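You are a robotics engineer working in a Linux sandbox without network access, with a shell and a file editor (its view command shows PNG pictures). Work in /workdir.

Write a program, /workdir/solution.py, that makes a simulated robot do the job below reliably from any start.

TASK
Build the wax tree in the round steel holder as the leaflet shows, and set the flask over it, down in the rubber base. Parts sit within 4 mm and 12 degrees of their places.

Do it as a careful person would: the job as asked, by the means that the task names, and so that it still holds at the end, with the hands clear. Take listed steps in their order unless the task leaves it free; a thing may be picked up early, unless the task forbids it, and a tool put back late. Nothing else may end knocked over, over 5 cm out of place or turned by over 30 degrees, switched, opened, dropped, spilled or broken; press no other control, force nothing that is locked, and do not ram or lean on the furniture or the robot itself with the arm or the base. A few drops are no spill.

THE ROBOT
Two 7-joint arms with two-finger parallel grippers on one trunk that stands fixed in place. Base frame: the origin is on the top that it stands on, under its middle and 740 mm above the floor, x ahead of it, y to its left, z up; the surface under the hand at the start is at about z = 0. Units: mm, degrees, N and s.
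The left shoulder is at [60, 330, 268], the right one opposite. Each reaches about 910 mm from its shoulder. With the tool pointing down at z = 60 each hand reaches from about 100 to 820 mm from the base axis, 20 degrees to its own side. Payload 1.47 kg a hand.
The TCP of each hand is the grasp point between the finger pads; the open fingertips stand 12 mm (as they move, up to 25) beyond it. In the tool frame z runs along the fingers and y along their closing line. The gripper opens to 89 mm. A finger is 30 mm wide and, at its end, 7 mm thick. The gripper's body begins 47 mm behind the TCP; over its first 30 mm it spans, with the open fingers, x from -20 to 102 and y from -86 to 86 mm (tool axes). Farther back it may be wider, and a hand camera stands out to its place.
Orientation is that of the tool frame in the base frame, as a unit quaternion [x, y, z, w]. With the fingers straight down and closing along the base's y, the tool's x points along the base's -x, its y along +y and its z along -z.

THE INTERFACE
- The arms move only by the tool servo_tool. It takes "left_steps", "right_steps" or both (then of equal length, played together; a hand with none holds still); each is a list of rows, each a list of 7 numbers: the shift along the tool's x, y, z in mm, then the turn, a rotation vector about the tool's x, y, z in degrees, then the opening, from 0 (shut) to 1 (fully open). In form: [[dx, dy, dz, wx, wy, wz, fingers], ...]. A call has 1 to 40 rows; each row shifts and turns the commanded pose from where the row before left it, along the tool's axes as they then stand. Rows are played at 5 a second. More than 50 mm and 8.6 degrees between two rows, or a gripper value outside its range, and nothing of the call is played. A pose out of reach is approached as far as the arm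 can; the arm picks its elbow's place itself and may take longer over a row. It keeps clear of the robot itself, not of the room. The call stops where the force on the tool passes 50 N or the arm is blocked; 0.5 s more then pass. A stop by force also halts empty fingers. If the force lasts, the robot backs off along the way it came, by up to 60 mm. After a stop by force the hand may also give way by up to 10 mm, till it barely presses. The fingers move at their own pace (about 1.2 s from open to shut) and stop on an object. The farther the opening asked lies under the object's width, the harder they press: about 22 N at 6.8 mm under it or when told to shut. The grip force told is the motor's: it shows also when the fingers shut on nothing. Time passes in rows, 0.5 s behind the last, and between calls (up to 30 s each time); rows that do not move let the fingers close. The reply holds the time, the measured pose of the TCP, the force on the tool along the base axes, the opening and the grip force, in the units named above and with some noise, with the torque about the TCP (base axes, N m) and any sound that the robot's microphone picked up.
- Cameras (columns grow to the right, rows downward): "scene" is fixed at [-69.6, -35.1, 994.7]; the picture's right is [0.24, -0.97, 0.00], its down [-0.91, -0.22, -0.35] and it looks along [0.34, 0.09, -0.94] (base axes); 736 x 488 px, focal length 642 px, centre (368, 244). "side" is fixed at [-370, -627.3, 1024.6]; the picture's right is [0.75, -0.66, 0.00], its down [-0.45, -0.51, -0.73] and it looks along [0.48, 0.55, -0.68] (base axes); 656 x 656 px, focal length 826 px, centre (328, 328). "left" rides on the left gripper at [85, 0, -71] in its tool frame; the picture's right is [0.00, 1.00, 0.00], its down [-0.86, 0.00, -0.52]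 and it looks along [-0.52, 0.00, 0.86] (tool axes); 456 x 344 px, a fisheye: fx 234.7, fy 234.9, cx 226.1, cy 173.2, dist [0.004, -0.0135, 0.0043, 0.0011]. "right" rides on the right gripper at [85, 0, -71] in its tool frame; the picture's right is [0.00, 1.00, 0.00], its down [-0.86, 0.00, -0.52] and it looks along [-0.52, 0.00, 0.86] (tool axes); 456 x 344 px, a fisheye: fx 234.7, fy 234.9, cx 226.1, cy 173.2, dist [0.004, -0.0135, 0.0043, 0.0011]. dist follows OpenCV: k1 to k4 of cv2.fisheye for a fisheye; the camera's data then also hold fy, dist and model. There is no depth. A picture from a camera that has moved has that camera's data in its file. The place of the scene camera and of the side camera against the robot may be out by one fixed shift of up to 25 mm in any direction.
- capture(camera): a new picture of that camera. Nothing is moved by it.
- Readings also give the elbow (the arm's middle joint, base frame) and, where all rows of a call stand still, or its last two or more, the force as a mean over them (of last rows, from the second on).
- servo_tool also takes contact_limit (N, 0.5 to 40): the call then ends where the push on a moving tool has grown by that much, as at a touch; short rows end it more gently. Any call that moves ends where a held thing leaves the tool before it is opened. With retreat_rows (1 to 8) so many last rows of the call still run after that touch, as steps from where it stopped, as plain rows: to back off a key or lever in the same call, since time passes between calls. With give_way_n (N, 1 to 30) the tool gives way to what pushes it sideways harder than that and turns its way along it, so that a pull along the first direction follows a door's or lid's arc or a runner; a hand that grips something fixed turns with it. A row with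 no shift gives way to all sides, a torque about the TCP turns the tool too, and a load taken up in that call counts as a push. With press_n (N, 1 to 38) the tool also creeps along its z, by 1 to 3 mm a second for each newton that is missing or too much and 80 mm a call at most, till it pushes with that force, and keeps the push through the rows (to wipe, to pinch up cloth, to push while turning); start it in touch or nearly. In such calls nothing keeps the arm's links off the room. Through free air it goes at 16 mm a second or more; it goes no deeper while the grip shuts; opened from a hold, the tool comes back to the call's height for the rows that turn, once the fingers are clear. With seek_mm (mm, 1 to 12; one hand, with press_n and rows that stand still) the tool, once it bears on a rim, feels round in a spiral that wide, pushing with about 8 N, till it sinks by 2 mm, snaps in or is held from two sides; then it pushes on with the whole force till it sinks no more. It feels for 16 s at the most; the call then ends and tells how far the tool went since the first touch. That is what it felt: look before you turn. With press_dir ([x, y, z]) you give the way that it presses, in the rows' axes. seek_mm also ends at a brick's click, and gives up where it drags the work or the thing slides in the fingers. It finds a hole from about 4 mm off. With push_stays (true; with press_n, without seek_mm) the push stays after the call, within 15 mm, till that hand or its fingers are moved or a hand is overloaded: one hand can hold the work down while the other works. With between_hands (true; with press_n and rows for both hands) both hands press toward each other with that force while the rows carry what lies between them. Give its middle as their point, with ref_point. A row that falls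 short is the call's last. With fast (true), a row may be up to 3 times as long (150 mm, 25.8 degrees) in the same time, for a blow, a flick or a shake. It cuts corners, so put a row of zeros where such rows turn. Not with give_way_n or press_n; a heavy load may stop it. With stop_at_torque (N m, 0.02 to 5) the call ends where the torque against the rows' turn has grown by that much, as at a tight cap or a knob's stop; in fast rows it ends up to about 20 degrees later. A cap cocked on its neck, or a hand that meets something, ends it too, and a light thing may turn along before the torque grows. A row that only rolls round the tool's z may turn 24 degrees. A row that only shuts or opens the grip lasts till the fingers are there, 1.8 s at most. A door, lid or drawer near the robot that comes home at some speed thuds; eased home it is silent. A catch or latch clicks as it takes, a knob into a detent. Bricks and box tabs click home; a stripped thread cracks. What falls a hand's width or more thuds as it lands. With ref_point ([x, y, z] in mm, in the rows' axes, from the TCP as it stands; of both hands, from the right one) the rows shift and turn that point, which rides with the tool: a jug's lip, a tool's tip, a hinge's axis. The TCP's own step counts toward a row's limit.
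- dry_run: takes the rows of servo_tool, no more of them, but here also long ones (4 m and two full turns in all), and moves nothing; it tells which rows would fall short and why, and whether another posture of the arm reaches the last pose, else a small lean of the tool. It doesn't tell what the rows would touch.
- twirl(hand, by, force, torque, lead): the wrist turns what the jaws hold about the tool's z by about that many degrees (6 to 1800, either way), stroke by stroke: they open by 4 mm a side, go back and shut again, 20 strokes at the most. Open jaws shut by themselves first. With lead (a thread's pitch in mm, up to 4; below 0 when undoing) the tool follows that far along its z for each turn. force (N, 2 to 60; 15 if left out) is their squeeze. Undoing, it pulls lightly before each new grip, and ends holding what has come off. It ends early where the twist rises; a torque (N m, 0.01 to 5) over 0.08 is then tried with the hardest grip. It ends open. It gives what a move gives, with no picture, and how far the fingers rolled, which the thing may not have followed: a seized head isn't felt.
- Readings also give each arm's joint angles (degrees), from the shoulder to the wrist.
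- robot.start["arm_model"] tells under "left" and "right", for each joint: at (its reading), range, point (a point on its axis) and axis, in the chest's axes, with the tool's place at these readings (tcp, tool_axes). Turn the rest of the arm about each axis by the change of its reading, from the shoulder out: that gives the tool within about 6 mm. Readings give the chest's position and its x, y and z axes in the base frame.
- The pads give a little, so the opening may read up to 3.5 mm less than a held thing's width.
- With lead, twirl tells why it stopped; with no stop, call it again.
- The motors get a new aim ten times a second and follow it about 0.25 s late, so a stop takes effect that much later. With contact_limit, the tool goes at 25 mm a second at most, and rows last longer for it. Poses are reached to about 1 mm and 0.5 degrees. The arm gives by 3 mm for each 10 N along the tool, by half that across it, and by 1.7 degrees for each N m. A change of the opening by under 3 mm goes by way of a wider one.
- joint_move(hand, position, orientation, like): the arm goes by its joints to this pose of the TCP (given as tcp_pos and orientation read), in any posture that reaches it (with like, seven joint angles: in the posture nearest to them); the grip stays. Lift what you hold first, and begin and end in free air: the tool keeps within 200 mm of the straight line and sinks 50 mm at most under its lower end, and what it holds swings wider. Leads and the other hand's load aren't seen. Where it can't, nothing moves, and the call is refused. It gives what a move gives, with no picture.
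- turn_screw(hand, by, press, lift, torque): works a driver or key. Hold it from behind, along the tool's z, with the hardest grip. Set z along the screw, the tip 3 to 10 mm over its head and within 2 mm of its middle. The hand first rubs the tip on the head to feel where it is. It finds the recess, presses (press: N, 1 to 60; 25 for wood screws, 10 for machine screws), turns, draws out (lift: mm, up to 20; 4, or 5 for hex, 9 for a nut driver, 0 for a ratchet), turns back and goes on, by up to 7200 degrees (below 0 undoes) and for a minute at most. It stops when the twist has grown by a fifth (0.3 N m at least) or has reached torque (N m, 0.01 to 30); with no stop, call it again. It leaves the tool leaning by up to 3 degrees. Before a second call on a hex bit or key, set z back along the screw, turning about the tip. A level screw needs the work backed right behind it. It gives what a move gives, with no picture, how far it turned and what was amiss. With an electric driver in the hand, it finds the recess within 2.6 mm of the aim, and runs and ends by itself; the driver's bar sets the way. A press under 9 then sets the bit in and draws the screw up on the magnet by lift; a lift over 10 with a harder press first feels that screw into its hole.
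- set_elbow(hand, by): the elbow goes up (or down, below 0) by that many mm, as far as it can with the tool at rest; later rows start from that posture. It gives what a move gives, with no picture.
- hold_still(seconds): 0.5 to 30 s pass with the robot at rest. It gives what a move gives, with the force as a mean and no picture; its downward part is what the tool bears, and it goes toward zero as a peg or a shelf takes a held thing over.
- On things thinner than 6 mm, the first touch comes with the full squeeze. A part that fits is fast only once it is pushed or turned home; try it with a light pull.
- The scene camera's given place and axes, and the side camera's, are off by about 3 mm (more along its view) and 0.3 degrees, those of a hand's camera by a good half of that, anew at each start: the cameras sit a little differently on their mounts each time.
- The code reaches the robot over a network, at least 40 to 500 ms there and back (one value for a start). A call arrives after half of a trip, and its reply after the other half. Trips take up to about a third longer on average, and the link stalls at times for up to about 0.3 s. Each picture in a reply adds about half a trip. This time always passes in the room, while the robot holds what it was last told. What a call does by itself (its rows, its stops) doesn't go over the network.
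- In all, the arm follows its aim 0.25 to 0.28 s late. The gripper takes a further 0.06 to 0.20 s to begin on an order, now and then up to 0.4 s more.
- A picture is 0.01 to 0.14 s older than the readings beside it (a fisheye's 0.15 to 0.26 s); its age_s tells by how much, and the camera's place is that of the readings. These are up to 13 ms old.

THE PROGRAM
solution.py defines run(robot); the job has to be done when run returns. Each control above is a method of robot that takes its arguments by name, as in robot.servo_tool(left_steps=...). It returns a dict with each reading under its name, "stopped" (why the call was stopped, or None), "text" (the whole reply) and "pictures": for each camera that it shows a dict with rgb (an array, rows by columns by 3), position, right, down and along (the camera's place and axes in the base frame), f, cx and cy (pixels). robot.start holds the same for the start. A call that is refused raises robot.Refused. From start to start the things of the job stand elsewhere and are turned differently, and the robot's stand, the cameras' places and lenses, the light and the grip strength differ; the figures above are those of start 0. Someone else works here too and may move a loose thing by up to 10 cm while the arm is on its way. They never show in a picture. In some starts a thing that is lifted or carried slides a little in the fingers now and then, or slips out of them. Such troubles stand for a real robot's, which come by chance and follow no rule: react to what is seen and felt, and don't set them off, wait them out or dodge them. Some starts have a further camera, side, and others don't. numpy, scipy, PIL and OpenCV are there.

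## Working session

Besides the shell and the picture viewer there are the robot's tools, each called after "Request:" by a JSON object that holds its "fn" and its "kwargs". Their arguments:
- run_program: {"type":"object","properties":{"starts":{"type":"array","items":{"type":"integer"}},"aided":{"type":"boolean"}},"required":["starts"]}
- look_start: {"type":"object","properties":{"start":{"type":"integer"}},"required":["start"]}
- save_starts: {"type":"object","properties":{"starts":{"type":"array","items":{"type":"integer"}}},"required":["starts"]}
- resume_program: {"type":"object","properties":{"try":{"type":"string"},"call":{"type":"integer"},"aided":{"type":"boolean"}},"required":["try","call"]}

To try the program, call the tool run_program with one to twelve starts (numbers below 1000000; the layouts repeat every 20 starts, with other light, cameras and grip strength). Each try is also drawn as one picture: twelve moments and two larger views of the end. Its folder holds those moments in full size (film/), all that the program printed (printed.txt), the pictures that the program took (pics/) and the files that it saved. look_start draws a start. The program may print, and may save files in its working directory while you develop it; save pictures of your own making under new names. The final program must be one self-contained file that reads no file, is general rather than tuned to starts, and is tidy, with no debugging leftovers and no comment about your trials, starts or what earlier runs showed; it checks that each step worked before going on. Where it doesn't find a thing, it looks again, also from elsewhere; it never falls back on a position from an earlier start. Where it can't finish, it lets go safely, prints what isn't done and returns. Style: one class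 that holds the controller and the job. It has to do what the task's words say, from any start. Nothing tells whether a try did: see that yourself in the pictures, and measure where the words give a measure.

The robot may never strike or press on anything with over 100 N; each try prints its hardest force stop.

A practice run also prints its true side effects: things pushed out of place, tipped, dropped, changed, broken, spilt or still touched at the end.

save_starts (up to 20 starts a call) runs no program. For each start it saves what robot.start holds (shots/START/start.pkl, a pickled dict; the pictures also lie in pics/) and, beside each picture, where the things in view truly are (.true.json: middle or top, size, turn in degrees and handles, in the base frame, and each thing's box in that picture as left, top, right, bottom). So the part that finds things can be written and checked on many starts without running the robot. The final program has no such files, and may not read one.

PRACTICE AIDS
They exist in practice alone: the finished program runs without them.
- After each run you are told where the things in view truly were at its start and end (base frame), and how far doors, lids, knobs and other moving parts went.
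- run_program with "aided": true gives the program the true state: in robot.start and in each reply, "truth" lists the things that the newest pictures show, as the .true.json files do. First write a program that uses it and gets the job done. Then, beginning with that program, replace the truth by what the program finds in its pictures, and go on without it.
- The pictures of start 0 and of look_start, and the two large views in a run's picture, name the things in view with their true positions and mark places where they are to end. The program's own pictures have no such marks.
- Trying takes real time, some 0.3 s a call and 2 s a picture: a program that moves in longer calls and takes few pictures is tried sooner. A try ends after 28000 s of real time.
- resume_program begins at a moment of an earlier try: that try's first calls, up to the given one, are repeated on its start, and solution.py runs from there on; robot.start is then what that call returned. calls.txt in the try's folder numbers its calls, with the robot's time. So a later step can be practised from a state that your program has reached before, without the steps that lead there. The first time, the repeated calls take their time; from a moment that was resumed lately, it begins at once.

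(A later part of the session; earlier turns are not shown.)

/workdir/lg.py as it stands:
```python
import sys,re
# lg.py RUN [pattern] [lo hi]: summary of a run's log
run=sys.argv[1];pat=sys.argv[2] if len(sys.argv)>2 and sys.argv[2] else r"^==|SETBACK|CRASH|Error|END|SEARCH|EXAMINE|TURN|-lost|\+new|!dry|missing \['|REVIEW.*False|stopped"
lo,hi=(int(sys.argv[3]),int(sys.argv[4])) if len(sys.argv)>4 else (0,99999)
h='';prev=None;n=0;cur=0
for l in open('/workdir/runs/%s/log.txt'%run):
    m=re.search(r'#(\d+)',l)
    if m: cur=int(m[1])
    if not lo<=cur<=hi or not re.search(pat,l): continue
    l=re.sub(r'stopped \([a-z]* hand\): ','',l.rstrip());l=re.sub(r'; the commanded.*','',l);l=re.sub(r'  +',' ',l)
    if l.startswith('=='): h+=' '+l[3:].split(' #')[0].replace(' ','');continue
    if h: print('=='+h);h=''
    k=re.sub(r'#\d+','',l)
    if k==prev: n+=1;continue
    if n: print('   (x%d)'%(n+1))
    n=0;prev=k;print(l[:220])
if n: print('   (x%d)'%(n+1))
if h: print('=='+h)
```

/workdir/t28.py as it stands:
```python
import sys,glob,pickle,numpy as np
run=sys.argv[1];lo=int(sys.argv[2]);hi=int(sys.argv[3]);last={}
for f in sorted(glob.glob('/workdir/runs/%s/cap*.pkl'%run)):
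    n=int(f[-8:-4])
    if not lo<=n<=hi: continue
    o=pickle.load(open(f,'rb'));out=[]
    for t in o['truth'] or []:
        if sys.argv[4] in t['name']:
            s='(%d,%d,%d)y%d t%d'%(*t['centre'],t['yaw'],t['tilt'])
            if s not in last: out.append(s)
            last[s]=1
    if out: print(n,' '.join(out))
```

Request:
{"fn": "run_program", "kwargs": {"starts": [200,202,203,207,208,209,210,214], "aided": true}}

```text
start 200: the program ran to its end; ended at 3014 s after 1699 calls; force stops 0; side effects: none; picture: runs/030_start200/film.png
truly, at the start (base frame, mm): rubber sprue base middle [404.0, -260.0, 10.0], turned -164.0 degrees; short wax trunk middle [214.0, -45.0, 14.0], turned -148.0 degrees; wax runner middle [462.0, -31.0, 9.0], turned 81.0 degrees; green signet pattern middle [168.0, 325.0, 4.0], turned 110.0 degrees; green signet pattern middle [354.0, 339.0, 4.0], turned -20.0 degrees; green signet pattern middle [322.0, 253.0, 4.0], turned 27.0 degrees; green signet pattern middle [377.0, -53.0, 8.0], turned 16.0 degrees; green signet pattern middle [302.0, 71.0, 4.0], turned -19.0 degrees; long wax trunk middle [255.0, -149.0, 23.0], turned -2.0 degrees; wax runner middle [273.0, -306.0, 9.0], turned 119.0 degrees; blue band pattern middle [231.0, 224.0, 25.0], turned -6.0 degrees; blue band pattern middle [227.0, 185.0, 25.0], turned -6.0 degrees; blue band pattern middle [223.0, 145.0, 25.0], turned -6.0 degrees; blue band pattern middle [218.0, 105.0, 25.0], turned -6.0 degrees; blue band pattern middle [214.0, 65.0, 25.0], turned -6.0 degrees; purple heart pattern middle [320.0, -87.0, 22.0], turned 112.0 degrees
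truly, at the end (base frame, mm): rubber sprue base middle [337.0, -69.0, 14.0], turned -162.0 degrees; short wax trunk middle [338.0, -69.0, 26.0], turned 169.0 degrees; wax runner middle [337.0, -67.0, 41.0], turned -161.0 degrees; green signet pattern middle [331.0, -98.0, 55.0], turned -108.0 degrees; green signet pattern middle [330.0, -43.0, 55.0], turned 106.0 degrees; green signet pattern middle [309.0, -68.0, 55.0], turned -178.0 degrees; green signet pattern middle [363.0, -85.0, 55.0], turned -35.0 degrees; green signet pattern middle [363.0, -53.0, 55.0], turned 34.0 degrees; long wax trunk middle [338.0, -70.0, 65.0], turned 24.0 degrees; wax runner middle [335.0, -70.0, 89.0], turned -90.0 degrees; blue band pattern middle [329.0, -98.0, 102.0], turned -109.0 degrees; blue band pattern middle [329.0, -42.0, 102.0], turned -72.0 degrees; blue band pattern middle [361.0, -87.0, 102.0], turned 144.0 degrees; blue band pattern middle [311.0, -69.0, 102.0], turned 1.0 degrees; blue band pattern middle [363.0, -53.0, 102.0], turned -144.0 degrees; purple heart pattern middle [338.0, -70.0, 108.0], turned 89.0 degrees

start 202: the program ran to its end; ended at 1971 s after 1191 calls; force stops 0; side effects: none; picture: runs/030_start202/film.png
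truly, at the start (base frame, mm): rubber sprue base middle [411.0, -266.0, 10.0], turned -86.0 degrees; short wax trunk middle [152.0, 272.0, 14.0], turned 86.0 degrees; wax runner middle [171.0, -199.0, 9.0], turned 148.0 degrees; green signet pattern middle [510.0, 253.0, 4.0], turned -135.0 degrees; green signet pattern middle [413.0, 233.0, 4.0], turned 17.0 degrees; green signet pattern middle [452.0, 105.0, 4.0], turned 2.0 degrees; green signet pattern middle [273.0, -227.0, 4.0], turned 159.0 degrees; green signet pattern middle [444.0, -164.0, 4.0], turned -174.0 degrees; long wax trunk middle [240.0, -166.0, 23.0], turned -91.0 degrees; wax runner middle [205.0, -339.0, 9.0], turned -1.0 degrees; blue band pattern middle [172.0, 206.0, 25.0], turned 32.0 degrees; blue band pattern middle [194.0, 172.0, 25.0], turned 32.0 degrees; blue band pattern middle [215.0, 138.0, 25.0], turned 32.0 degrees; blue band pattern middle [236.0, 104.0, 25.0], turned 32.0 degrees; blue band pattern middle [258.0, 71.0, 25.0], turned 32.0 degrees; purple heart pattern middle [168.0, -66.0, 18.0], turned 1.0 degrees
truly, at the end (base frame, mm): rubber sprue base middle [338.0, -70.0, 14.0], turned -84.0 degrees; short wax trunk middle [338.0, -70.0, 26.0], turned 119.0 degrees; wax runner middle [335.0, -70.0, 41.0], turned -92.0 degrees; green signet pattern middle [361.0, -88.0, 55.0], turned -37.0 degrees; green signet pattern middle [309.0, -69.0, 55.0], turned 179.0 degrees; green signet pattern middle [86.0, 376.0, 14.0], turned 30.0 degrees; green signet pattern middle [363.0, -54.0, 55.0], turned 35.0 degrees; green signet pattern middle [462.0, -514.0, 13.0], turned 93.0 degrees; long wax trunk middle [240.0, -166.0, 23.0], turned -91.0 degrees; wax runner middle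 [205.0, -339.0, 9.0], turned -1.0 degrees; blue band pattern middle [172.0, 205.0, 25.0], turned 31.0 degrees; blue band pattern middle [192.0, 171.0, 25.0], turned 31.0 degrees; blue band pattern middle [213.0, 137.0, 25.0], turned 32.0 degrees; blue band pattern middle [234.0, 103.0, 25.0], turned 31.0 degrees; blue band pattern middle [255.0, 69.0, 25.0], turned 31.0 degrees; purple heart pattern middle [168.0, -66.0, 18.0], turned 1.0 degrees
Stopped: no signet is to be seen. Not done: signet 4, signet 5, long trunk, upper runner, band 1, band 2, band 3, band 4, band 5, heart, flask

start 203: the program ran to its end; ended at 3101 s after 1680 calls; force stops 0; side effects: none; picture: runs/030_start203/film.png
truly, at the start (base frame, mm): rubber sprue base middle [397.0, -285.0, 10.0], turned -28.0 degrees; short wax trunk middle [126.0, 141.0, 14.0], turned -7.0 degrees; wax runner middle [235.0, -338.0, 9.0], turned -148.0 degrees; green signet pattern middle [139.0, 256.0, 4.0], turned -23.0 degrees; green signet pattern middle [375.0, 281.0, 4.0], turned 124.0 degrees; green signet pattern middle [200.0, 173.0, 4.0], turned -26.0 degrees; green signet pattern middle [241.0, -246.0, 4.0], turned 140.0 degrees; green signet pattern middle [179.0, -52.0, 4.0], turned 11.0 degrees; long wax trunk middle [216.0, 40.0, 23.0], turned 145.0 degrees; wax runner middle [461.0, -147.0, 9.0], turned 99.0 degrees; blue band pattern middle [302.0, 215.0, 25.0], turned 3.0 degrees; blue band pattern middle [304.0, 175.0, 25.0], turned 3.0 degrees; blue band pattern middle [305.0, 135.0, 25.0], turned 3.0 degrees; blue band pattern middle [307.0, 95.0, 25.0], turned 3.0 degrees; blue band pattern middle [309.0, 55.0, 25.0], turned 3.0 degrees; purple heart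 pattern middle [442.0, -30.0, 18.0], turned -155.0 degrees
truly, at the end (base frame, mm): rubber sprue base middle [337.0, -69.0, 14.0], turned -31.0 degrees; short wax trunk middle [337.0, -69.0, 26.0], turned 0.0 degrees; wax runner middle [340.0, -67.0, 89.0], turned 127.0 degrees; green signet pattern middle [330.0, -96.0, 55.0], turned -108.0 degrees; green signet pattern middle [359.0, -85.0, 55.0], turned -34.0 degrees; green signet pattern middle [307.0, -67.0, 55.0], turned -180.0 degrees; green signet pattern middle [359.0, -53.0, 55.0], turned -146.0 degrees; green signet pattern middle [327.0, -40.0, 55.0], turned 106.0 degrees; long wax trunk middle [337.0, -69.0, 65.0], turned 154.0 degrees; wax runner middle [339.0, -67.0, 41.0], turned 125.0 degrees; blue band pattern middle [328.0, -41.0, 102.0], turned -72.0 degrees; blue band pattern middle [361.0, -85.0, 102.0], turned 145.0 degrees; blue band pattern middle [310.0, -68.0, 102.0], turned -179.0 degrees; blue band pattern middle [360.0, -51.0, 102.0], turned 37.0 degrees; blue band pattern middle [331.0, -96.0, 102.0], turned 72.0 degrees; purple heart pattern middle [337.0, -69.0, 108.0], turned 90.0 degrees

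start 207: the program ran to its end; ended at 4013 s after 2137 calls; force stops 0; side effects: none; picture: runs/030_start207/film.png
truly, at the start (base frame, mm): rubber sprue base middle [446.0, -255.0, 10.0], turned -86.0 degrees; short wax trunk middle [244.0, -247.0, 14.0], turned 122.0 degrees; wax runner middle [143.0, 70.0, 9.0], turned -87.0 degrees; green signet pattern middle [176.0, 201.0, 4.0], turned -38.0 degrees; green signet pattern middle [477.0, 210.0, 4.0], turned -138.0 degrees; green signet pattern middle [494.0, 88.0, 4.0], turned -139.0 degrees; green signet pattern middle [311.0, -6.0, 8.0], turned 95.0 degrees; green signet pattern middle [427.0, 273.0, 4.0], turned -101.0 degrees; long wax trunk middle [492.0, -24.0, 23.0], turned 175.0 degrees; wax runner middle [128.0, -32.0, 9.0], turned -130.0 degrees; blue band pattern middle [309.0, 252.0, 25.0], turned -6.0 degrees; blue band pattern middle [305.0, 212.0, 25.0], turned -6.0 degrees; blue band pattern middle [301.0, 172.0, 25.0], turned -6.0 degrees; blue band pattern middle [297.0, 132.0, 25.0], turned -6.0 degrees; blue band pattern middle [293.0, 92.0, 25.0], turned -6.0 degrees; purple heart pattern middle [352.0, -6.0, 22.0], turned 28.0 degrees
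truly, at the end (base frame, mm): rubber sprue base middle [336.0, -20.0, 14.0], turned -89.0 degrees; short wax trunk middle [336.0, -20.0, 26.0], turned 121.0 degrees; wax runner middle [264.0, -164.0, 9.0], turned -131.0 degrees; green signet pattern middle [328.0, -46.0, 55.0], turned 76.0 degrees; green signet pattern middle [361.0, -37.0, 55.0], turned -49.0 degrees; green signet pattern middle [308.0, -18.0, 55.0], turned -175.0 degrees; green signet pattern middle [361.0, -2.0, 55.0], turned 42.0 degrees; green signet pattern middle [328.0, 10.0, 55.0], turned 109.0 degrees; long wax trunk middle [336.0, -20.0, 65.0], turned 177.0 degrees; wax runner middle [335.0, -17.0, 41.0], turned -163.0 degrees; blue band pattern middle [357.0, -17.0, 18.0], turned -106.0 degrees; blue band pattern middle [257.0, 134.0, 25.0], turned 0.0 degrees; blue band pattern middle [261.0, 174.0, 25.0], turned 180.0 degrees; blue band pattern middle [184.0, 11.0, 4.0], turned 121.0 degrees; blue band pattern middle [252.0, 96.0, 25.0], turned 60.0 degrees; purple heart pattern middle [221.0, -90.0, 18.0], turned 0.0 degrees
Stopped: the band was not gripped. Not done: upper runner, band 1, band 2, band 3, band 4, band 5, heart, flask

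start 208: the program ran to its end; ended at 3259 s after 1979 calls; force stops 0; side effects: none; picture: runs/030_start208/film.png
truly, at the start (base frame, mm): rubber sprue base middle [324.0, -208.0, 10.0], turned 78.0 degrees; short wax trunk middle [194.0, 435.0, 14.0], turned 64.0 degrees; wax runner middle [128.0, 114.0, 9.0], turned 6.0 degrees; green signet pattern middle [103.0, 204.0, 4.0], turned -153.0 degrees; green signet pattern middle [183.0, -124.0, 4.0], turned 145.0 degrees; green signet pattern middle [291.0, 377.0, 4.0], turned -109.0 degrees; green signet pattern middle [448.0, -16.0, 4.0], turned 92.0 degrees; green signet pattern middle [443.0, 300.0, 4.0], turned -96.0 degrees; long wax trunk middle [300.0, -83.0, 23.0], turned -165.0 degrees; wax runner middle [218.0, 48.0, 9.0], turned -13.0 degrees; blue band pattern middle [302.0, 315.0, 25.0], turned 0.0 degrees; blue band pattern middle [302.0, 275.0, 25.0], turned 0.0 degrees; blue band pattern middle [302.0, 235.0, 25.0], turned 0.0 degrees; blue band pattern middle [302.0, 195.0, 25.0], turned 0.0 degrees; blue band pattern middle [302.0, 155.0, 25.0], turned 0.0 degrees; purple heart pattern middle [396.0, -73.0, 18.0], turned -126.0 degrees
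truly, at the end (base frame, mm): rubber sprue base middle [337.0, 30.0, 14.0], turned 77.0 degrees; short wax trunk middle [337.0, 29.0, 26.0], turned 99.0 degrees; wax runner middle [339.0, 30.0, 89.0], turned 125.0 degrees; green signet pattern middle [359.0, 46.0, 55.0], turned -144.0 degrees; green signet pattern middle [329.0, 0.0, 55.0], turned 72.0 degrees; green signet pattern middle [307.0, 28.0, 55.0], turned -2.0 degrees; green signet pattern middle [359.0, 12.0, 55.0], turned -34.0 degrees; green signet pattern middle [326.0, 56.0, 55.0], turned 109.0 degrees; long wax trunk middle [337.0, 29.0, 65.0], turned -170.0 degrees; wax runner middle [334.0, 29.0, 41.0], turned -89.0 degrees; blue band pattern middle [327.0, 1.0, 102.0], turned 72.0 degrees; blue band pattern middle [328.0, 57.0, 102.0], turned -73.0 degrees; blue band pattern middle [360.0, 12.0, 102.0], turned 143.0 degrees; blue band pattern middle [308.0, 29.0, 102.0], turned 178.0 degrees; blue band pattern middle [361.0, 46.0, 102.0], turned -144.0 degrees; purple heart pattern middle [337.0, 29.0, 108.0], turned -90.0 degrees

start 209: the program ran to its end; ended at 2550 s after 1505 calls; force stops 0; side effects: none; picture: runs/030_start209/film.png
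truly, at the start (base frame, mm): rubber sprue base middle [419.0, -220.0, 10.0], turned 112.0 degrees; short wax trunk middle [284.0, -132.0, 14.0], turned -29.0 degrees; wax runner middle [160.0, 31.0, 9.0], turned 34.0 degrees; green signet pattern middle [321.0, 23.0, 8.0], turned -52.0 degrees; green signet pattern middle [225.0, -120.0, 4.0], turned 151.0 degrees; green signet pattern middle [450.0, 235.0, 4.0], turned 119.0 degrees; green signet pattern middle [451.0, 186.0, 4.0], turned -3.0 degrees; green signet pattern middle [332.0, 340.0, 4.0], turned -107.0 degrees; long wax trunk middle [501.0, 155.0, 23.0], turned -176.0 degrees; wax runner middle [263.0, -197.0, 9.0], turned 107.0 degrees; blue band pattern middle [316.0, 264.0, 25.0], turned 2.0 degrees; blue band pattern middle [317.0, 224.0, 25.0], turned 2.0 degrees; blue band pattern middle [318.0, 184.0, 25.0], turned 2.0 degrees; blue band pattern middle [320.0, 144.0, 25.0], turned 2.0 degrees; blue band pattern middle [321.0, 104.0, 25.0], turned 2.0 degrees; purple heart pattern middle [457.0, -47.0, 18.0], turned 86.0 degrees
truly, at the end (base frame, mm): rubber sprue base middle [337.0, -21.0, 14.0], turned 112.0 degrees; short wax trunk middle [337.0, -21.0, 26.0], turned -13.0 degrees; wax runner middle [336.0, -19.0, 41.0], turned -160.0 degrees; green signet pattern middle [359.0, -2.0, 55.0], turned -139.0 degrees; green signet pattern middle [327.0, -50.0, 55.0], turned -110.0 degrees; green signet pattern middle [359.0, -38.0, 55.0], turned 147.0 degrees; green signet pattern middle [306.0, -22.0, 55.0], turned -177.0 degrees; green signet pattern middle [326.0, 4.0, 55.0], turned -75.0 degrees; long wax trunk middle [337.0, -22.0, 65.0], turned -145.0 degrees; wax runner middle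 [339.0, -23.0, 89.0], turned 54.0 degrees; blue band pattern middle [329.0, 5.0, 102.0], turned -75.0 degrees; blue band pattern middle [328.0, -48.0, 102.0], turned -108.0 degrees; blue band pattern middle [359.0, -38.0, 102.0], turned 145.0 degrees; blue band pattern middle [308.0, -22.0, 102.0], turned 1.0 degrees; blue band pattern middle [361.0, -6.0, 102.0], turned 36.0 degrees; purple heart pattern middle [337.0, -22.0, 108.0], turned 89.0 degrees

start 210: the program ran to its end; ended at 3084 s after 1744 calls; force stops 0; side effects: none; picture: runs/030_start210/film.png
truly, at the start (base frame, mm): rubber sprue base middle [366.0, -173.0, 10.0], turned -94.0 degrees; short wax trunk middle [445.0, 311.0, 14.0], turned 4.0 degrees; wax runner middle [150.0, -11.0, 9.0], turned 133.0 degrees; green signet pattern middle [456.0, 206.0, 4.0], turned -15.0 degrees; green signet pattern middle [259.0, 388.0, 4.0], turned -134.0 degrees; green signet pattern middle [425.0, -76.0, 4.0], turned 143.0 degrees; green signet pattern middle [318.0, -5.0, 8.0], turned -134.0 degrees; green signet pattern middle [248.0, 82.0, 4.0], turned -92.0 degrees; long wax trunk middle [180.0, 306.0, 23.0], turned -52.0 degrees; wax runner middle [111.0, -149.0, 9.0], turned 53.0 degrees; blue band pattern middle [314.0, 319.0, 25.0], turned 1.0 degrees; blue band pattern middle [315.0, 279.0, 25.0], turned 1.0 degrees; blue band pattern middle [316.0, 239.0, 25.0], turned 1.0 degrees; blue band pattern middle [317.0, 199.0, 25.0], turned 1.0 degrees; blue band pattern middle [318.0, 159.0, 25.0], turned 1.0 degrees; purple heart pattern middle [157.0, 234.0, 18.0], turned 79.0 degrees
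truly, at the end (base frame, mm): rubber sprue base middle [337.0, 29.0, 14.0], turned -93.0 degrees; short wax trunk middle [337.0, 29.0, 26.0], turned -52.0 degrees; wax runner middle [333.0, 29.0, 41.0], turned -91.0 degrees; green signet pattern middle [358.0, 13.0, 55.0], turned -36.0 degrees; green signet pattern middle [306.0, 31.0, 55.0], turned -179.0 degrees; green signet pattern middle [326.0, 3.0, 55.0], turned 73.0 degrees; green signet pattern middle [358.0, 45.0, 55.0], turned 36.0 degrees; green signet pattern middle [326.0, 56.0, 55.0], turned -73.0 degrees; long wax trunk middle [336.0, 29.0, 65.0], turned -43.0 degrees; wax runner middle [334.0, 29.0, 89.0], turned -88.0 degrees; blue band pattern middle [327.0, 0.0, 102.0], turned 72.0 degrees; blue band pattern middle [326.0, 55.0, 102.0], turned -68.0 degrees; blue band pattern middle [359.0, 14.0, 102.0], turned 148.0 degrees; blue band pattern middle [306.0, 29.0, 102.0], turned -176.0 degrees; blue band pattern middle [358.0, 48.0, 102.0], turned -142.0 degrees; purple heart pattern middle [336.0, 29.0, 108.0], turned -90.0 degrees

start 214: the program ran to its end; ended at 3086 s after 1809 calls; force stops 0; side effects: none; picture: runs/030_start214/film.png
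truly, at the start (base frame, mm): rubber sprue base middle [492.0, -322.0, 10.0], turned 8.0 degrees; short wax trunk middle [127.0, -74.0, 14.0], turned -51.0 degrees; wax runner middle [442.0, -164.0, 9.0], turned 82.0 degrees; green signet pattern middle [210.0, 43.0, 4.0], turned 4.0 degrees; green signet pattern middle [251.0, 7.0, 4.0], turned 133.0 degrees; green signet pattern middle [172.0, -175.0, 4.0], turned 21.0 degrees; green signet pattern middle [459.0, 43.0, 4.0], turned 60.0 degrees; green signet pattern middle [502.0, -104.0, 4.0], turned -109.0 degrees; long wax trunk middle [448.0, 183.0, 23.0], turned -72.0 degrees; wax runner middle [262.0, -254.0, 9.0], turned -170.0 degrees; blue band pattern middle [299.0, 265.0, 25.0], turned 8.0 degrees; blue band pattern middle [305.0, 225.0, 25.0], turned 8.0 degrees; blue band pattern middle [310.0, 186.0, 25.0], turned 8.0 degrees; blue band pattern middle [316.0, 146.0, 25.0], turned 8.0 degrees; blue band pattern middle [322.0, 107.0, 25.0], turned 8.0 degrees; purple heart pattern middle [172.0, 92.0, 18.0], turned 25.0 degrees
truly, at the end (base frame, mm): rubber sprue base middle [337.0, -71.0, 14.0], turned 6.0 degrees; short wax trunk middle [337.0, -71.0, 26.0], turned -54.0 degrees; wax runner middle [336.0, -68.0, 41.0], turned -165.0 degrees; green signet pattern middle [359.0, -56.0, 55.0], turned -143.0 degrees; green signet pattern middle [326.0, -97.0, 55.0], turned -107.0 degrees; green signet pattern middle [358.0, -91.0, 55.0], turned 146.0 degrees; green signet pattern middle [327.0, -43.0, 55.0], turned 107.0 degrees; green signet pattern middle [306.0, -68.0, 55.0], turned -1.0 degrees; long wax trunk middle [337.0, -71.0, 65.0], turned -93.0 degrees; wax runner middle [336.0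, -74.0, 89.0], turned -19.0 degrees; blue band pattern middle [329.0, -45.0, 102.0], turned 108.0 degrees; blue band pattern middle [360.0, -88.0, 102.0], turned 144.0 degrees; blue band pattern middle [309.0, -72.0, 102.0], turned 178.0 degrees; blue band pattern middle [362.0, -53.0, 102.0], turned 35.0 degrees; blue band pattern middle [327.0, -98.0, 102.0], turned 71.0 degrees; purple heart pattern middle [336.0, -71.0, 108.0], turned 89.0 degrees
```

```bash
cd /workdir; for s in 200 202 203 207; do echo "--- $s"; python lg.py 030_start$s "DROP|SETBACK|CRASH|Error|END|SEARCH|-lost|\+new|!dry|missing \['|REVIEW.*False|blocked|UNSEAT|DRAG" | cut -c1-130 | grep -v "has slid" | head -70; done
```

```text
--- 200
DROP #174 short trunk [338.3 -69.8 82.2] holder [337. -69.9]
SETBACK #177 short trunk the short trunk slipped out
SEARCH #192 ['short trunk']
 +new #201 short trunk[319.8 -49.8 15. ] y141 t90 s0.90
DROP #226 short trunk [215.4 -81.3 150.1] holder [337. -69.9]
SETBACK #229 short trunk the short trunk slipped out
SEARCH #241 ['short trunk']
 +new #250 short trunk[209.8 -96.6 6. ] y158 t90 s0.96
SETBACK #309 short trunk there is no room to grip the short trunk
DROP #404 short trunk [451.9 82.7 440.5] holder [337. -69.9]
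SETBACK #407 short trunk the short trunk slipped out
SEARCH #419 ['short trunk']
 +new #430 short trunk[381.1 14.2 6. ] y54 t90 s0.97
DROP #452 short trunk [462.1 82.5 443. ] holder [337. -69.9]
SETBACK #455 short trunk the short trunk slipped out
SEARCH #467 ['short trunk']
 +new #481 short trunk[512.6 99.9 6. ] y159 t90 s0.97
 +new #489 short trunk[512.7 100.3 5.9] y159 t90 s0.98
SETBACK #489 short trunk there is no way to grip the short trunk
DRAG #490 left short trunk[512.7 100.3 5.9] y159 t90 s0.98 [-37.6 -13.7 0. ] tilt 30
SEARCH #503 ['short trunk']
 +new #516 short trunk[512.8 100.2 6. ] y159 t90 s0.97
 +new #524 short trunk[512.8 100.3 6. ] y158 t90 s0.97
SETBACK #524 short trunk there is no way to grip the short trunk
DRAG #525 left short trunk[512.8 100.3 6. ] y158 t90 s0.97 [-40. 0. 0.] tilt 30
SEARCH #539 ['short trunk']
 +new #552 short trunk[513.3 100. 6. ] y158 t90 s0.97
 +new #560 short trunk[513.1 99.9 5.9] y158 t90 s0.98
SETBACK #560 short trunk there is no way to grip the short trunk
DRAG #561 left short trunk[513.1 99.9 5.9] y158 t90 s0.98 [-40. 0. 0.] tilt 30
SEARCH #574 ['short trunk']
 +new #586 short trunk[513.3 100.1 6. ] y159 t90 s0.97
 +new #593 short trunk[513.3 100. 6. ] y159 t90 s0.98
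SETBACK #593 short trunk there is no way to grip the short trunk
DRAG #594 left short trunk[513.3 100. 6. ] y159 t90 s0.98 [-40. 0. 0.] tilt 30
SEARCH #606 ['short trunk']
 +new #619 short trunk[513.2 100.2 6. ] y157 t90 s0.97
 +new #625 short trunk[513.3 99.9 6. ] y158 t90 s0.98
SETBACK #625 short trunk there is no way to grip the short trunk
DRAG #626 left short trunk[513.3 99.9 6. ] y158 t90 s0.98 [-40. 0. 0.] tilt 30
SEARCH #639 ['short trunk']
 +new #652 short trunk[513.5 100.4 6. ] y157 t90 s0.97
 +new #660 short trunk[513.3 99.8 6. ] y157 t90 s0.97
SETBACK #660 short trunk there is no way to grip the short trunk
DRAG #661 left short trunk[513.3 99.8 6. ] y157 t90 s0.97 [-40. 0. 0.] tilt 30
SEARCH #676 ['short trunk']
 +new #689 short trunk[513.5 100.1 6. ] y157 t90 s0.97
 +new #697 short trunk[513.4 100.2 5.9] y157 t90 s0.97
SETBACK #697 short trunk there is no way to grip the short trunk
DRAG #698 left short trunk[513.4 100.2 5.9] y157 t90 s0.97 [-40. 0. 0.] tilt 30
SEARCH #712 ['short trunk']
 +new #726 short trunk[513.7 100.2 6. ] y156 t90 s0.97
 +new #737 short trunk[513.4 99.7 6. ] y156 t90 s0.97
SETBACK #737 short trunk there is no way to grip the short trunk
DRAG #738 right short trunk[513.4 99.7 6. ] y156 t90 s0.97 [-40. 0. 0.] tilt 30
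SEARCH #753 ['short trunk']
 +new #768 short trunk[513.6 99.9 6. ] y155 t90 s0.96
 +new #776 short trunk[513.5 99.9 6. ] y156 t90 s0.97
SETBACK #776 short trunk there is no way to grip the short trunk
DRAG #777 left short trunk[513.5 99.9 6. ] y156 t90 s0.97 [-40. 0. 0.] tilt 30
SEARCH #791 ['short trunk']
 +new #803 short trunk[513.9 100.2 6. ] y154 t90 s0.96
 +new #817 short trunk[513.2 99.8 6. ] y158 t90 s0.98
SETBACK #817 short trunk there is no way to grip the short trunk
DRAG #818 right short trunk[513.2 99.8 6. ] y158 t90 s0.98 [-40. 0. 0.] tilt 30
SEARCH #833 ['short trunk']
 +new #846 short trunk[505.8 103.4 5.9] y168 t90 s0.98
 +new #857 short trunk[505.4 103. 5.9] y167 t90 s0.97
SETBACK #857 short trunk there is no way to grip the short trunk
DRAG #858 left short trunk[505.4 103. 5.9] y167 t90 s0.97 [-30.6 -25.7 0. ] tilt 0
--- 202
DROP #252 signet [473.7 -76.3 427.2] holder [337. -70.]
SETBACK #255 signet 1 the signet slipped out
SEARCH #269 ['signet']
 +new #307 signet[392.2 -36.1 25.1] y117 t56 s0.82L
 +new #329 signet[212.2 216.4 34.3] y134 t45 s0.63L
 still missing ['signet']
SETBACK #490 signet 2 the left arm was stopped on its way
SEARCH #502 ['signet']
 +new #555 signet[ 84.4 401.1 4.2] y-127 t85 s0.65
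 +new #587 signet[ 404.4 -413.9 4.2] y82 t85 s0.58
 still missing ['signet']
SETBACK #734 signet 3 there is no room to grip the signet
SEARCH #807 ['signet']
 +new #839 signet[390.1 -33.1 24.3] y111 t59 s0.83L
 +new #839 signet[332.5 -14.1 16.7] y111 t84 s0.67L
 -lost #848 signet[338.6 -12.3 15.4] y103 t86 s0.60L
 still missing ['signet']
SETBACK #939 signet 4 no signet is to be seen
SEARCH #940 ['signet']
 +new #971 signet[356.2 -17.3 16.7] y104 t77 s0.81L
 +new #1017 signet[ 403.8 -414.9 4.2] y88 t85 s0.64
 still missing ['signet']
SETBACK #1059 signet 4 no signet is to be seen
SEARCH #1060 ['signet']
 +new #1091 signet[388.4 -30. 25.3] y123 t56 s0.83L
 +new #1091 signet[353. -9.4 20.2] y-15 t124 s0.73L
 -lost #1102 signet[346.9 -6.7 20.1] y-13 t122 s0.60L
 +new #1130 signet[219.7 191.7 20.9] y47 t80 s0.55L
 still missing ['signet']
SETBACK #1187 signet 4 no signet is to be seen
END 1971s #1189 cpu 443
--- 203
DROP #239 signet [473.1 -77.1 427.8] holder [337.1 -69.9]
SETBACK #242 signet 1 the signet slipped out
SEARCH #255 ['signet']
 +new #268 signet[ 388.1 -235.6 4.2] y115 t85 s0.74
 +new #277 signet[ 397.5 -233.6 13. ] y-108 t180 s0.93L
SETBACK #411 signet 2 the signet did not go in
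 #413 672s joint l [354.8 92.8 239.6] F [-0.2 0.4 0.1] w 22.7 [ 30 -37 16 156 -15 35 86] !DEV like [ 0 -12 2 100 33 100 -15] the a
SETBACK #413 signet 2 the left arm was stopped on its way
 !dry left hand would fall short: row 3, 4, 5, 6 (row 3: the arm would meet the robot's body; short by 8.0 mm and 0.0 degrees; no 
SETBACK #481 signet 3 the left arm cannot reach down there
 !dry right hand would fall short: row 2, 3 (row 2: the arm would meet the robot's body; short by 9.0 mm and 0.0 degrees; another 
SETBACK #609 signet 4 the right arm cannot reach down there
 !dry left hand would fall short: row 3, 4, 5, 6 (row 3: the arm would meet the robot's body; short by 9.0 mm and 0.0 degrees; ano
SETBACK #617 signet 4 the left arm cannot reach down there
 !dry left hand would fall short: row 3, 4, 5, 6 (row 3: the arm would meet the robot's body; short by 8.0 mm and 0.0 degrees; ano
SETBACK #622 signet 4 the left arm cannot reach down there
 !dry left hand would fall short: row 3, 4, 5, 6 (row 3: the arm would meet the robot's body; short by 8.0 mm and 0.0 degrees; no 
SETBACK #630 signet 4 the left arm cannot reach down there
DROP #731 signet [476. -76.2 427.4] holder [337.1 -69.9]
SETBACK #734 signet 4 the signet slipped out
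SEARCH #748 ['signet']
 +new #758 signet[351.6 70.6 4.2] y15 t85 s0.58
 +new #768 signet[353.8 67.7 6.4] y-129 t114 s0.78L
DROP #919 signet [463. 83.5 441.3] holder [337.1 -69.9]
SETBACK #922 signet 5 the signet slipped out
SEARCH #936 ['signet']
 +new #959 signet[327.8 139.5 9.3] y-17 t98 s0.77L
 +new #1000 signet[553.2 248.9 4.2] y-143 t85 s0.96
 +new #1008 signet[552.4 246.4 4.2] y-144 t85 s0.96
SETBACK #1008 signet 5 there is no way to grip the signet
DRAG #1009 left signet[552.4 246.4 4.2] y-144 t85 s0.96 [-37.6 -13.7 0. ] tilt 30
SEARCH #1026 ['signet']
 +new #1035 signet[517.5 237.8 4.2] y-140 t85 s0.95
DROP #1210 band [384.4 -25. 213.1] holder [337.1 -69.9]
SETBACK #1213 band 1 the band slipped out
SEARCH #1228 ['band']
 -lost #1237 heart[440.6 -28.4 22. ] y33 t0 s0.60
 +new #1237 heart[443.6 -12.9 4.1] y143 t95 s0.97
 +new #1237 band[427.2 -13. 12.5] y91 t68 s0.92L
 +new #1246 band[426.4 -12.7 12.3] y84 t66 s0.93L
DRAG #1388 right band[426.4 -12.7 12.3] y84 t66 s0.93L [-37.6 13.7 0. ] tilt 30
SEARCH #1400 ['band']
 +new #1411 band[408.4 -7.1 4.4] y-34 t90 s0.96
END 3101s #1676 cpu 724
--- 207
 -lost #86 signet[318.5 -6. 8.2] y94 t85 s0.60
 +new #86 signet[330.8 72.1 20. ] y24 t81 s0.70L
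SETBACK #86 rubber base the signet has moved
 -lost #92 signet[319.2 76.8 6. ] y23 t85 s0.60L
 +new #92 signet[318.2 -5.4 8.2] y94 t85 s0.97
DROP #240 signet [371.1 -12.9 244.1] holder [336.9 -20.1]
SETBACK #243 signet 1 the signet slipped out
REVIEW #255 False {'lower runner'} []
SEARCH #255 ['runner', 'signet']
 +new #265 runner[341.7 -15.3 39.7] y170 t51 s0.85L
 +new #265 signet[449.7 -7.1 4.2] y-59 t85 s0.96
 +new #274 runner[341.6 -15.1 39.5] y170 t51 s0.84L
DROP #652 signet [326.1 336.2 125.5] holder [336.9 -20.1]
SETBACK #657 signet 5 the signet slipped out
SEARCH #672 ['signet']
 +new #703 signet[387.2 20. 25.6] y122 t55 s0.82L
 +new #717 signet[317.9 285.7 7.6] y109 t102 s0.80L
 +new #726 signet[317.6 286.4 4.9] y107 t87 s0.81L
DROP #1007 band [471.4 -74. 433.9] holder [336.9 -20.1]
SETBACK #1010 band 4 the band slipped out
SEARCH #1022 ['band']
 +new #1031 band[507.3 -67. 4.4] y-111 t90 s0.96
DROP #1046 band [470.8 -74.4 432.4] holder [336.9 -20.1]
SETBACK #1049 band 4 the band slipped out
SEARCH #1061 ['band']
 +new #1074 band[363.7 -22.8 19.2] y87 t132 s0.80L
 +new #1082 band[373. -18.5 35.5] y116 t0 s0.75
UNSEAT #1082 band 3
UNSEAT #1115 band 2
UNSEAT #1148 band 1
UNSEAT #1180 upper runner
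UNSEAT #1200 long trunk
 -lost #1203 band[370.7 -17.8 35.5] y115 t0 s0.60
SEARCH #1446 ['band']
 +new #1460 band[366.7 -22.6 21.3] y124 t61 s0.68L
 +new #1468 band[374.6 -27.3 35.5] y67 t0 s0.67
 -lost #1473 band[375.7 -28.4 35.5] y69 t0 s0.60
 +new #1473 band[384. -28.8 30.5] y72 t0 s0.83
SETBACK #1473 band 5 the band has moved
SETBACK #1491 band 5 the band was not gripped
SEARCH #1505 ['band']
 +new #1517 band[364.6 -22.1 18.3] y18 t106 s0.79L
 +new #1524 band[374.1 -26.1 35.5] y72 t0 s0.67
 -lost #1529 band[374. -26.4 35.5] y68 t0 s0.60
 +new #1529 band[384.4 -26.4 30.5] y84 t0 s0.84
SETBACK #1529 band 5 the band has moved
SETBACK #1541 band 5 the band was not gripped
 +new #1554 band[374.8 -17.1 35.5] y125 t0 s0.56
UNSEAT #1554 band 4
 -lost #1559 band[375.2 -12.6 35.5] y115 t0 s0.60
SEARCH #1590 ['band']
 +new #1602 band[364.6 -23.3 18. ] y17 t90 s0.74L
 +new #1610 band[377.1 -23. 35.5] y167 t0 s0.64
UNSEAT #1610 band 4
UNSEAT #1654 band 3
UNSEAT #1684 band 2
 -lost #1689 band[383.8 -24.9 35.5] y164 t0 s0.60
SETBACK #1705 band 2 the right arm was stopped on its way
SEARCH #1717 ['band']
 +new #1728 band[375.3 -21.8 35.5] y138 t0 s0.69
 +new #1728 band[405.6 62. 4.4] y-93 t90 s0.97
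 +new #1746 band[373.8 -24.9 35.5] y34 t0 s0.76
 +new #1755 band[364.8 -22.9 17.6] y32 t98 s0.75L
UNSEAT #1755 band 1
 +new #1815 band[375.3 -22.3 35.5] y87 t0 s0.69
SETBACK #1828 band 1 the band was not gripped
 +new #1952 band[366.4 -21.9 18.3] y169 t88 s0.93L
 +new #1980 band[368.8 -14.5 35.5] y19 t0 s0.76
UNSEAT #1980 band 3
 -lost #1984 band[369.1 -11.2 35.5] y14 t0 s0.60
```

```bash
cd /workdir && for s in 208 209 210 214; do echo "--- $s"; python lg.py 030_start$s "DROP|SETBACK|CRASH|Error|END|SEARCH|\+new|missing \['|REVIEW.*False|blocked|UNSEAT|DRAG" | cut -c1-110 | grep -v "has slid\|slipped out" | head -48; done; python lg.py 030_start200 "DROP|SETBACK|DRAG|END" 858 9999 | head; python t28.py 030_start202 250 2000 signet | cut -c1-150 | grep -v ",4[0-9][0-9])" | head -30
```

```text
--- 208
DROP #227 signet [472.8 -76.9 427.3] holder [337.1 30.1]
SEARCH #242 ['signet']
 +new #251 signet[414.6 125.5 8.1] y-10 t83 s0.86L
 +new #260 signet[413.8 120.8 11.2] y-14 t179 s0.90L
SETBACK #319 signet 1 the signet did not go in
SETBACK #456 signet 3 the signet has moved
 +new #553 signet[367. 80.8 15.2] y61 t82 s0.66L
 +new #593 signet[284. 29.9 16.5] y-26 t85 s0.75L
DROP #679 signet [407.9 -18.3 233.5] holder [337.1 30.1]
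SEARCH #694 ['signet']
 +new #703 signet[466.4 -79.5 4.2] y84 t85 s0.96
 +new #712 signet[346.2 -2.9 23.4] y69 t148 s0.84L
UNSEAT #721 signet 3
UNSEAT #753 signet 2
UNSEAT #784 signet 1
UNSEAT #821 lower runner
 +new #828 signet[432.6 -62.6 4.2] y68 t85 s0.96
SETBACK #828 lower runner the runner has moved
SETBACK #832 lower runner the signet has moved
SETBACK #844 lower runner the signet was not gripped
 +new #855 signet[346.2 -7.3 23.2] y-91 t179 s0.91L
SETBACK #868 lower runner the left arm was stopped on its way
SEARCH #880 ['runner', 'signet']
 +new #889 runner[476.5 -96.5 6.4] y1 t0 s0.93
 +new #889 signet[ 357.7 -125. 4.2] y-25 t85 s0.96
DROP #1029 signet [451.2 67.6 291. ] holder [337.1 30.1]
SEARCH #1046 ['signet']
 +new #1055 signet[336.1 148.7 4.2] y27 t85 s0.88
DROP #1073 signet [452.5 -84.5 441. ] holder [337.1 30.1]
SEARCH #1088 ['signet']
 +new #1099 signet[ 345.8 -311.2 4.2] y73 t85 s0.56
 +new #1118 signet[540.3 121.2 4.2] y-34 t85 s0.89
 +new #1207 signet[335.8 149.5 4.2] y27 t85 s0.89
 +new #1213 signet[527.4 122. 4.2] y-23 t85 s0.56
SETBACK #1213 signet 4 the signet has moved
 +new #1227 signet[530.9 121.5 10.4] y-121 t101 s0.84L
SETBACK #1254 signet 4 there is no room to grip the signet
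 +new #1339 signet[531.1 122.4 10.9] y114 t82 s0.80L
SETBACK #1339 signet 5 there is no way to grip the signet
DRAG #1340 left signet[531.1 122.4 10.9] y114 t82 s0.80L [-37.6 -13.7 0. ] tilt 0
SEARCH #1353 ['signet']
 +new #1365 signet[511.9 135.2 4.2] y21 t85 s0.95
SETBACK #1375 signet 5 the signet was not gripped
 +new #1386 signet[511.7 135.4 4.2] y22 t85 s0.96
SETBACK #1402 signet 5 the signet was not gripped
 +new #1419 signet[511.6 135. 4.2] y22 t85 s0.95
SETBACK #1433 signet 5 the signet was not gripped
 +new #1445 signet[511.9 135.2 4.2] y22 t85 s0.97
--- 209
DROP #232 signet [396.3 47.9 248.7] holder [337. -20.]
SEARCH #247 ['signet']
 +new #259 signet[269.6 64.4 4.2] y38 t85 s0.65
 +new #268 signet[273.1 59.8 12.9] y-71 t134 s0.90L
 +new #347 signet[337. 166.7 7. ] y14 t89 s0.80L
 +new #383 signet[266.5 58.6 4.2] y33 t85 s0.70
 +new #426 signet[273.1 59.7 13.1] y-71 t135 s0.91L
DRAG #605 left signet[273.1 59.7 13. ] y-73 t134 s0.88L [-30.6 -25.7 0. ] tilt 0
SEARCH #620 ['signet']
 +new #630 signet[273.2 59.8 12.7] y-71 t135 s0.91L
 +new #639 signet[273.1 59.8 13.1] y-72 t134 s0.90L
DRAG #639 left signet[273.1 59.8 13.1] y-72 t134 s0.90L [-30.6 -25.7 0. ] tilt 0
SEARCH #651 ['signet']
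 +new #661 signet[241.3 62.2 4.2] y40 t85 s0.97
SETBACK #667 signet 5 there is no room to grip the signet
DROP #722 signet [480. -4. 300.6] holder [337. -20.]
SEARCH #738 ['signet']
 +new #747 signet[300.2 74.9 10.5] y65 t102 s0.85L
 +new #756 signet[300.4 74.6 10.6] y63 t102 s0.78L
SETBACK #772 signet 5 the signet was not gripped
 +new #783 signet[297.3 68.9 6.9] y60 t104 s0.88L
SETBACK #788 signet 5 there is no room to grip the signet
SETBACK #804 signet 5 the signet was not gripped
 +new #816 signet[296.1 69.2 4.2] y71 t85 s0.74
DROP #1098 band [468.9 -73.3 433.7] holder [337. -20.]
SEARCH #1113 ['band']
 +new #1127 band[ 522.3 -142.7 4.4] y179 t90 s0.96
DROP #1144 band [471. -72. 435.] holder [337. -20.]
SEARCH #1159 ['band']
 +new #1171 band[444.2 -83.9 4.4] y-118 t90 s0.97
SETBACK #1184 band 4 the band was not gripped
 +new #1196 band[444.1 -84.8 4.4] y-119 t90 s0.97
SETBACK #1210 band 4 the band was not gripped
 +new #1224 band[ 522.3 -143. 4.4] y173 t90 s0.96
END 2550s #1505 cpu 584
--- 210
SETBACK #97 rubber base the signet was not gripped
 +new #110 signet[311. -2.7 8.2] y-114 t85 s0.91
DROP #254 signet [393.7 31.1 246.6] holder [337.1 29.9]
SEARCH #269 ['signet']
 +new #288 signet[478.6 191.7 4.2] y48 t85 s0.88
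 +new #288 signet[442.6 202.7 4.2] y-1 t85 s0.92
DROP #671 signet [332.6 29.5 172. ] holder [337.1 29.9]
SEARCH #686 ['signet']
 +new #695 band[316.8 197. 32.8] y1 t0 s0.95
 +new #695 signet[347.2 67.7 21.3] y-124 t109 s0.81L
 +new #704 signet[340. 68.4 10.5] y9 t71 s0.87L
UNSEAT #704 signet 4
UNSEAT #750 signet 3
UNSEAT #789 signet 2
UNSEAT #832 signet 1
DROP #842 signet [460.2 -77.5 431.7] holder [337.1 29.9]
REVIEW #857 False {'lower runner'} []
SEARCH #857 ['runner', 'signet']
 +new #866 runner[ 391.5 -126.3 6.4] y6 t0 s0.96
 +new #866 signet[346.1 13.5 18.4] y-71 t90 s0.90L
 +new #875 signet[346.2 13.6 18.1] y-73 t90 s0.92L
SETBACK #888 lower runner the right arm was stopped on its way
SEARCH #902 ['signet']
 +new #914 signet[347.2 67.2 21.6] y-113 t107 s0.90L
 +new #914 signet[344. 1.9 21.9] y176 t108 s0.90L
 +new #923 signet[347. 67.5 21.7] y-106 t109 s0.90L
 +new #932 signet[344. 1.8 21.3] y172 t108 s0.91L
 +new #942 signet[344.3 1.9 21.9] y172 t109 s0.91L
SETBACK #942 lower runner there is no way to grip the signet
DRAG #943 right signet[344.3 1.9 21.9] y172 t109 s0.91L [-37.6 13.7 0. ] tilt 30
DRAG #955 right signet[346.9 67.3 21.6] y-108 t108 s0.97L [ 20. -34.6 0. ] tilt 30
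 +new #958 signet[313.4 -3.9 16.8] y143 t55 s0.74L
 +new #977 signet[326.5 4.7 22.1] y-15 t179 s0.92L
 +new #983 signet[372.2 81.9 8.3] y141 t106 s0.72L
 +new #1017 signet[360.7 53.5 19.7] y-69 t107 s0.94L
DROP #1116 signet [424.5 -59.4 293.7] holder [337.1 29.9]
SEARCH #1131 ['signet']
 +new #1140 signet[476.4 78.9 4.2] y-59 t85 s0.96
END 3084s #1743 cpu 729
--- 214
SEARCH #212 ['signet']
 +new #221 signet[281.6 120.8 18.4] y-6 t85 s0.58
 +new #265 signet[319.5 278.4 9.3] y-175 t85 s0.72L
 +new #293 signet[293.9 281.8 33.3] y127 t0 s0.68
 still missing ['signet']
DROP #367 signet [453.7 84.2 440.1] holder [337. -69.8]
SEARCH #382 ['signet']
 +new #404 signet[169.2 -21.9 4.2] y111 t85 s0.96
 +new #410 signet[280.6 119.2 18.4] y-4 t85 s0.56
 +new #421 signet[281.5 120.6 18.4] y-5 t85 s0.63
SETBACK #616 signet 3 the signet did not go in
SETBACK #694 signet 4 the signet was not gripped
SEARCH #800 ['signet']
 +new #850 signet[315.7 276.2 25.2] y-136 t114 s0.68L
 still missing ['signet']
SETBACK #916 signet 5 no signet is to be seen
SEARCH #917 ['signet']
 +new #941 signet[281. 169.5 18.4] y1 t85 s0.55
 +new #952 signet[280.8 170.6 18.4] y1 t85 s0.61
DROP #966 signet [260.4 79. 73. ] holder [337. -69.8]
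SEARCH #981 ['signet']
 +new #990 signet[188.5 117.5 12.8] y-112 t135 s0.90L
 +new #999 signet[188.3 117.7 13.9] y-114 t135 s0.89L
 +new #1011 signet[188.5 117.9 13.1] y-110 t136 s0.90L
SETBACK #1011 signet 5 there is no way to grip the signet
DRAG #1012 left signet[188.5 117.9 13.1] y-110 t136 s0.90L [ 6.9 39.4 0. ] tilt 50
SEARCH #1028 ['signet']
 +new #1038 signet[190.9 123.3 11.5] y-106 t111 s0.91L
 +new #1050 signet[190.8 123.3 11.7] y-107 t110 s0.91L
DRAG #1050 left signet[190.8 123.3 11.7] y-107 t110 s0.91L [-6.9 39.4 0. ] tilt 50
SEARCH #1065 ['signet']
 +new #1075 signet[190.7 123.4 11.8] y-111 t109 s0.91L
 +new #1087 signet[190.6 123.3 12.2] y-109 t109 s0.91L
DRAG #1087 left signet[190.6 123.3 12.2] y-109 t109 s0.91L [-6.9 39.4 0. ] tilt 50
SEARCH #1102 ['signet']
 +new #1112 signet[190.6 123.4 11.9] y-111 t109 s0.91L
 +new #1124 signet[190.3 123.3 11.9] y-111 t111 s0.91L
DRAG #1124 left signet[190.3 123.3 11.9] y-111 t111 s0.91L [-6.9 39.4 0. ] tilt 50
SEARCH #1139 ['signet']
 +new #1149 signet[191.5 126.7 11.1] y111 t88 s0.91L
 +new #1162 signet[191.6 126.3 11.8] y-130 t93 s0.90L
DRAG #1162 left signet[191.6 126.3 11.8] y-130 t93 s0.90L [-6.9 39.4 0. ] tilt 50
SEARCH #1178 ['signet']
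 +new #1188 signet[171.2 142.4 4.2] y-22 t85 s0.96
DROP #1333 band [486.1 -71.2 430. ] holder [337. -69.8]
SEARCH #1349 ['band']
 +new #1362 band[437.7 81.5 26.5] y124 t0 s0.67
 +new #1371 band[426.5 89.8 12.9] y-17 t101 s0.92L
DRAG #858 left short trunk[505.4 103. 5.9] y167 t90 s0.97 [-30.6 -25.7 0. ] tilt 0
END 3014s #1693 cpu 610
263 (462,-514,13)y93 t108
418 (179,116,85)y-149 t0
439 (180,116,26)y-149 t0
466 (361,-52,110)y37 t2
471 (362,-52,59)y37 t2
477 (362,-53,55)y36 t0
496 (86,376,14)y30 t109
657 (224,48,84)y-180 t1
666 (222,48,26)y-180 t0
694 (309,-72,109)y-179 t2
702 (309,-70,58)y-179 t2 (363,-53,55)y37 t5
708 (309,-69,55)y-180 t0 (364,-53,55)y36 t6
730 (287,181,4)y83 t85
760 (201,82,85)y-179 t0
770 (200,82,26)y-179 t0
795 (362,-86,110)y-36 t2
801 (362,-88,57)y-36 t2 (312,-70,56)y180 t10 (365,-55,55)y35 t7
807 (361,-88,55)y-37 t0 (309,-69,55)y179 t0 (363,-54,55)y35 t2
```

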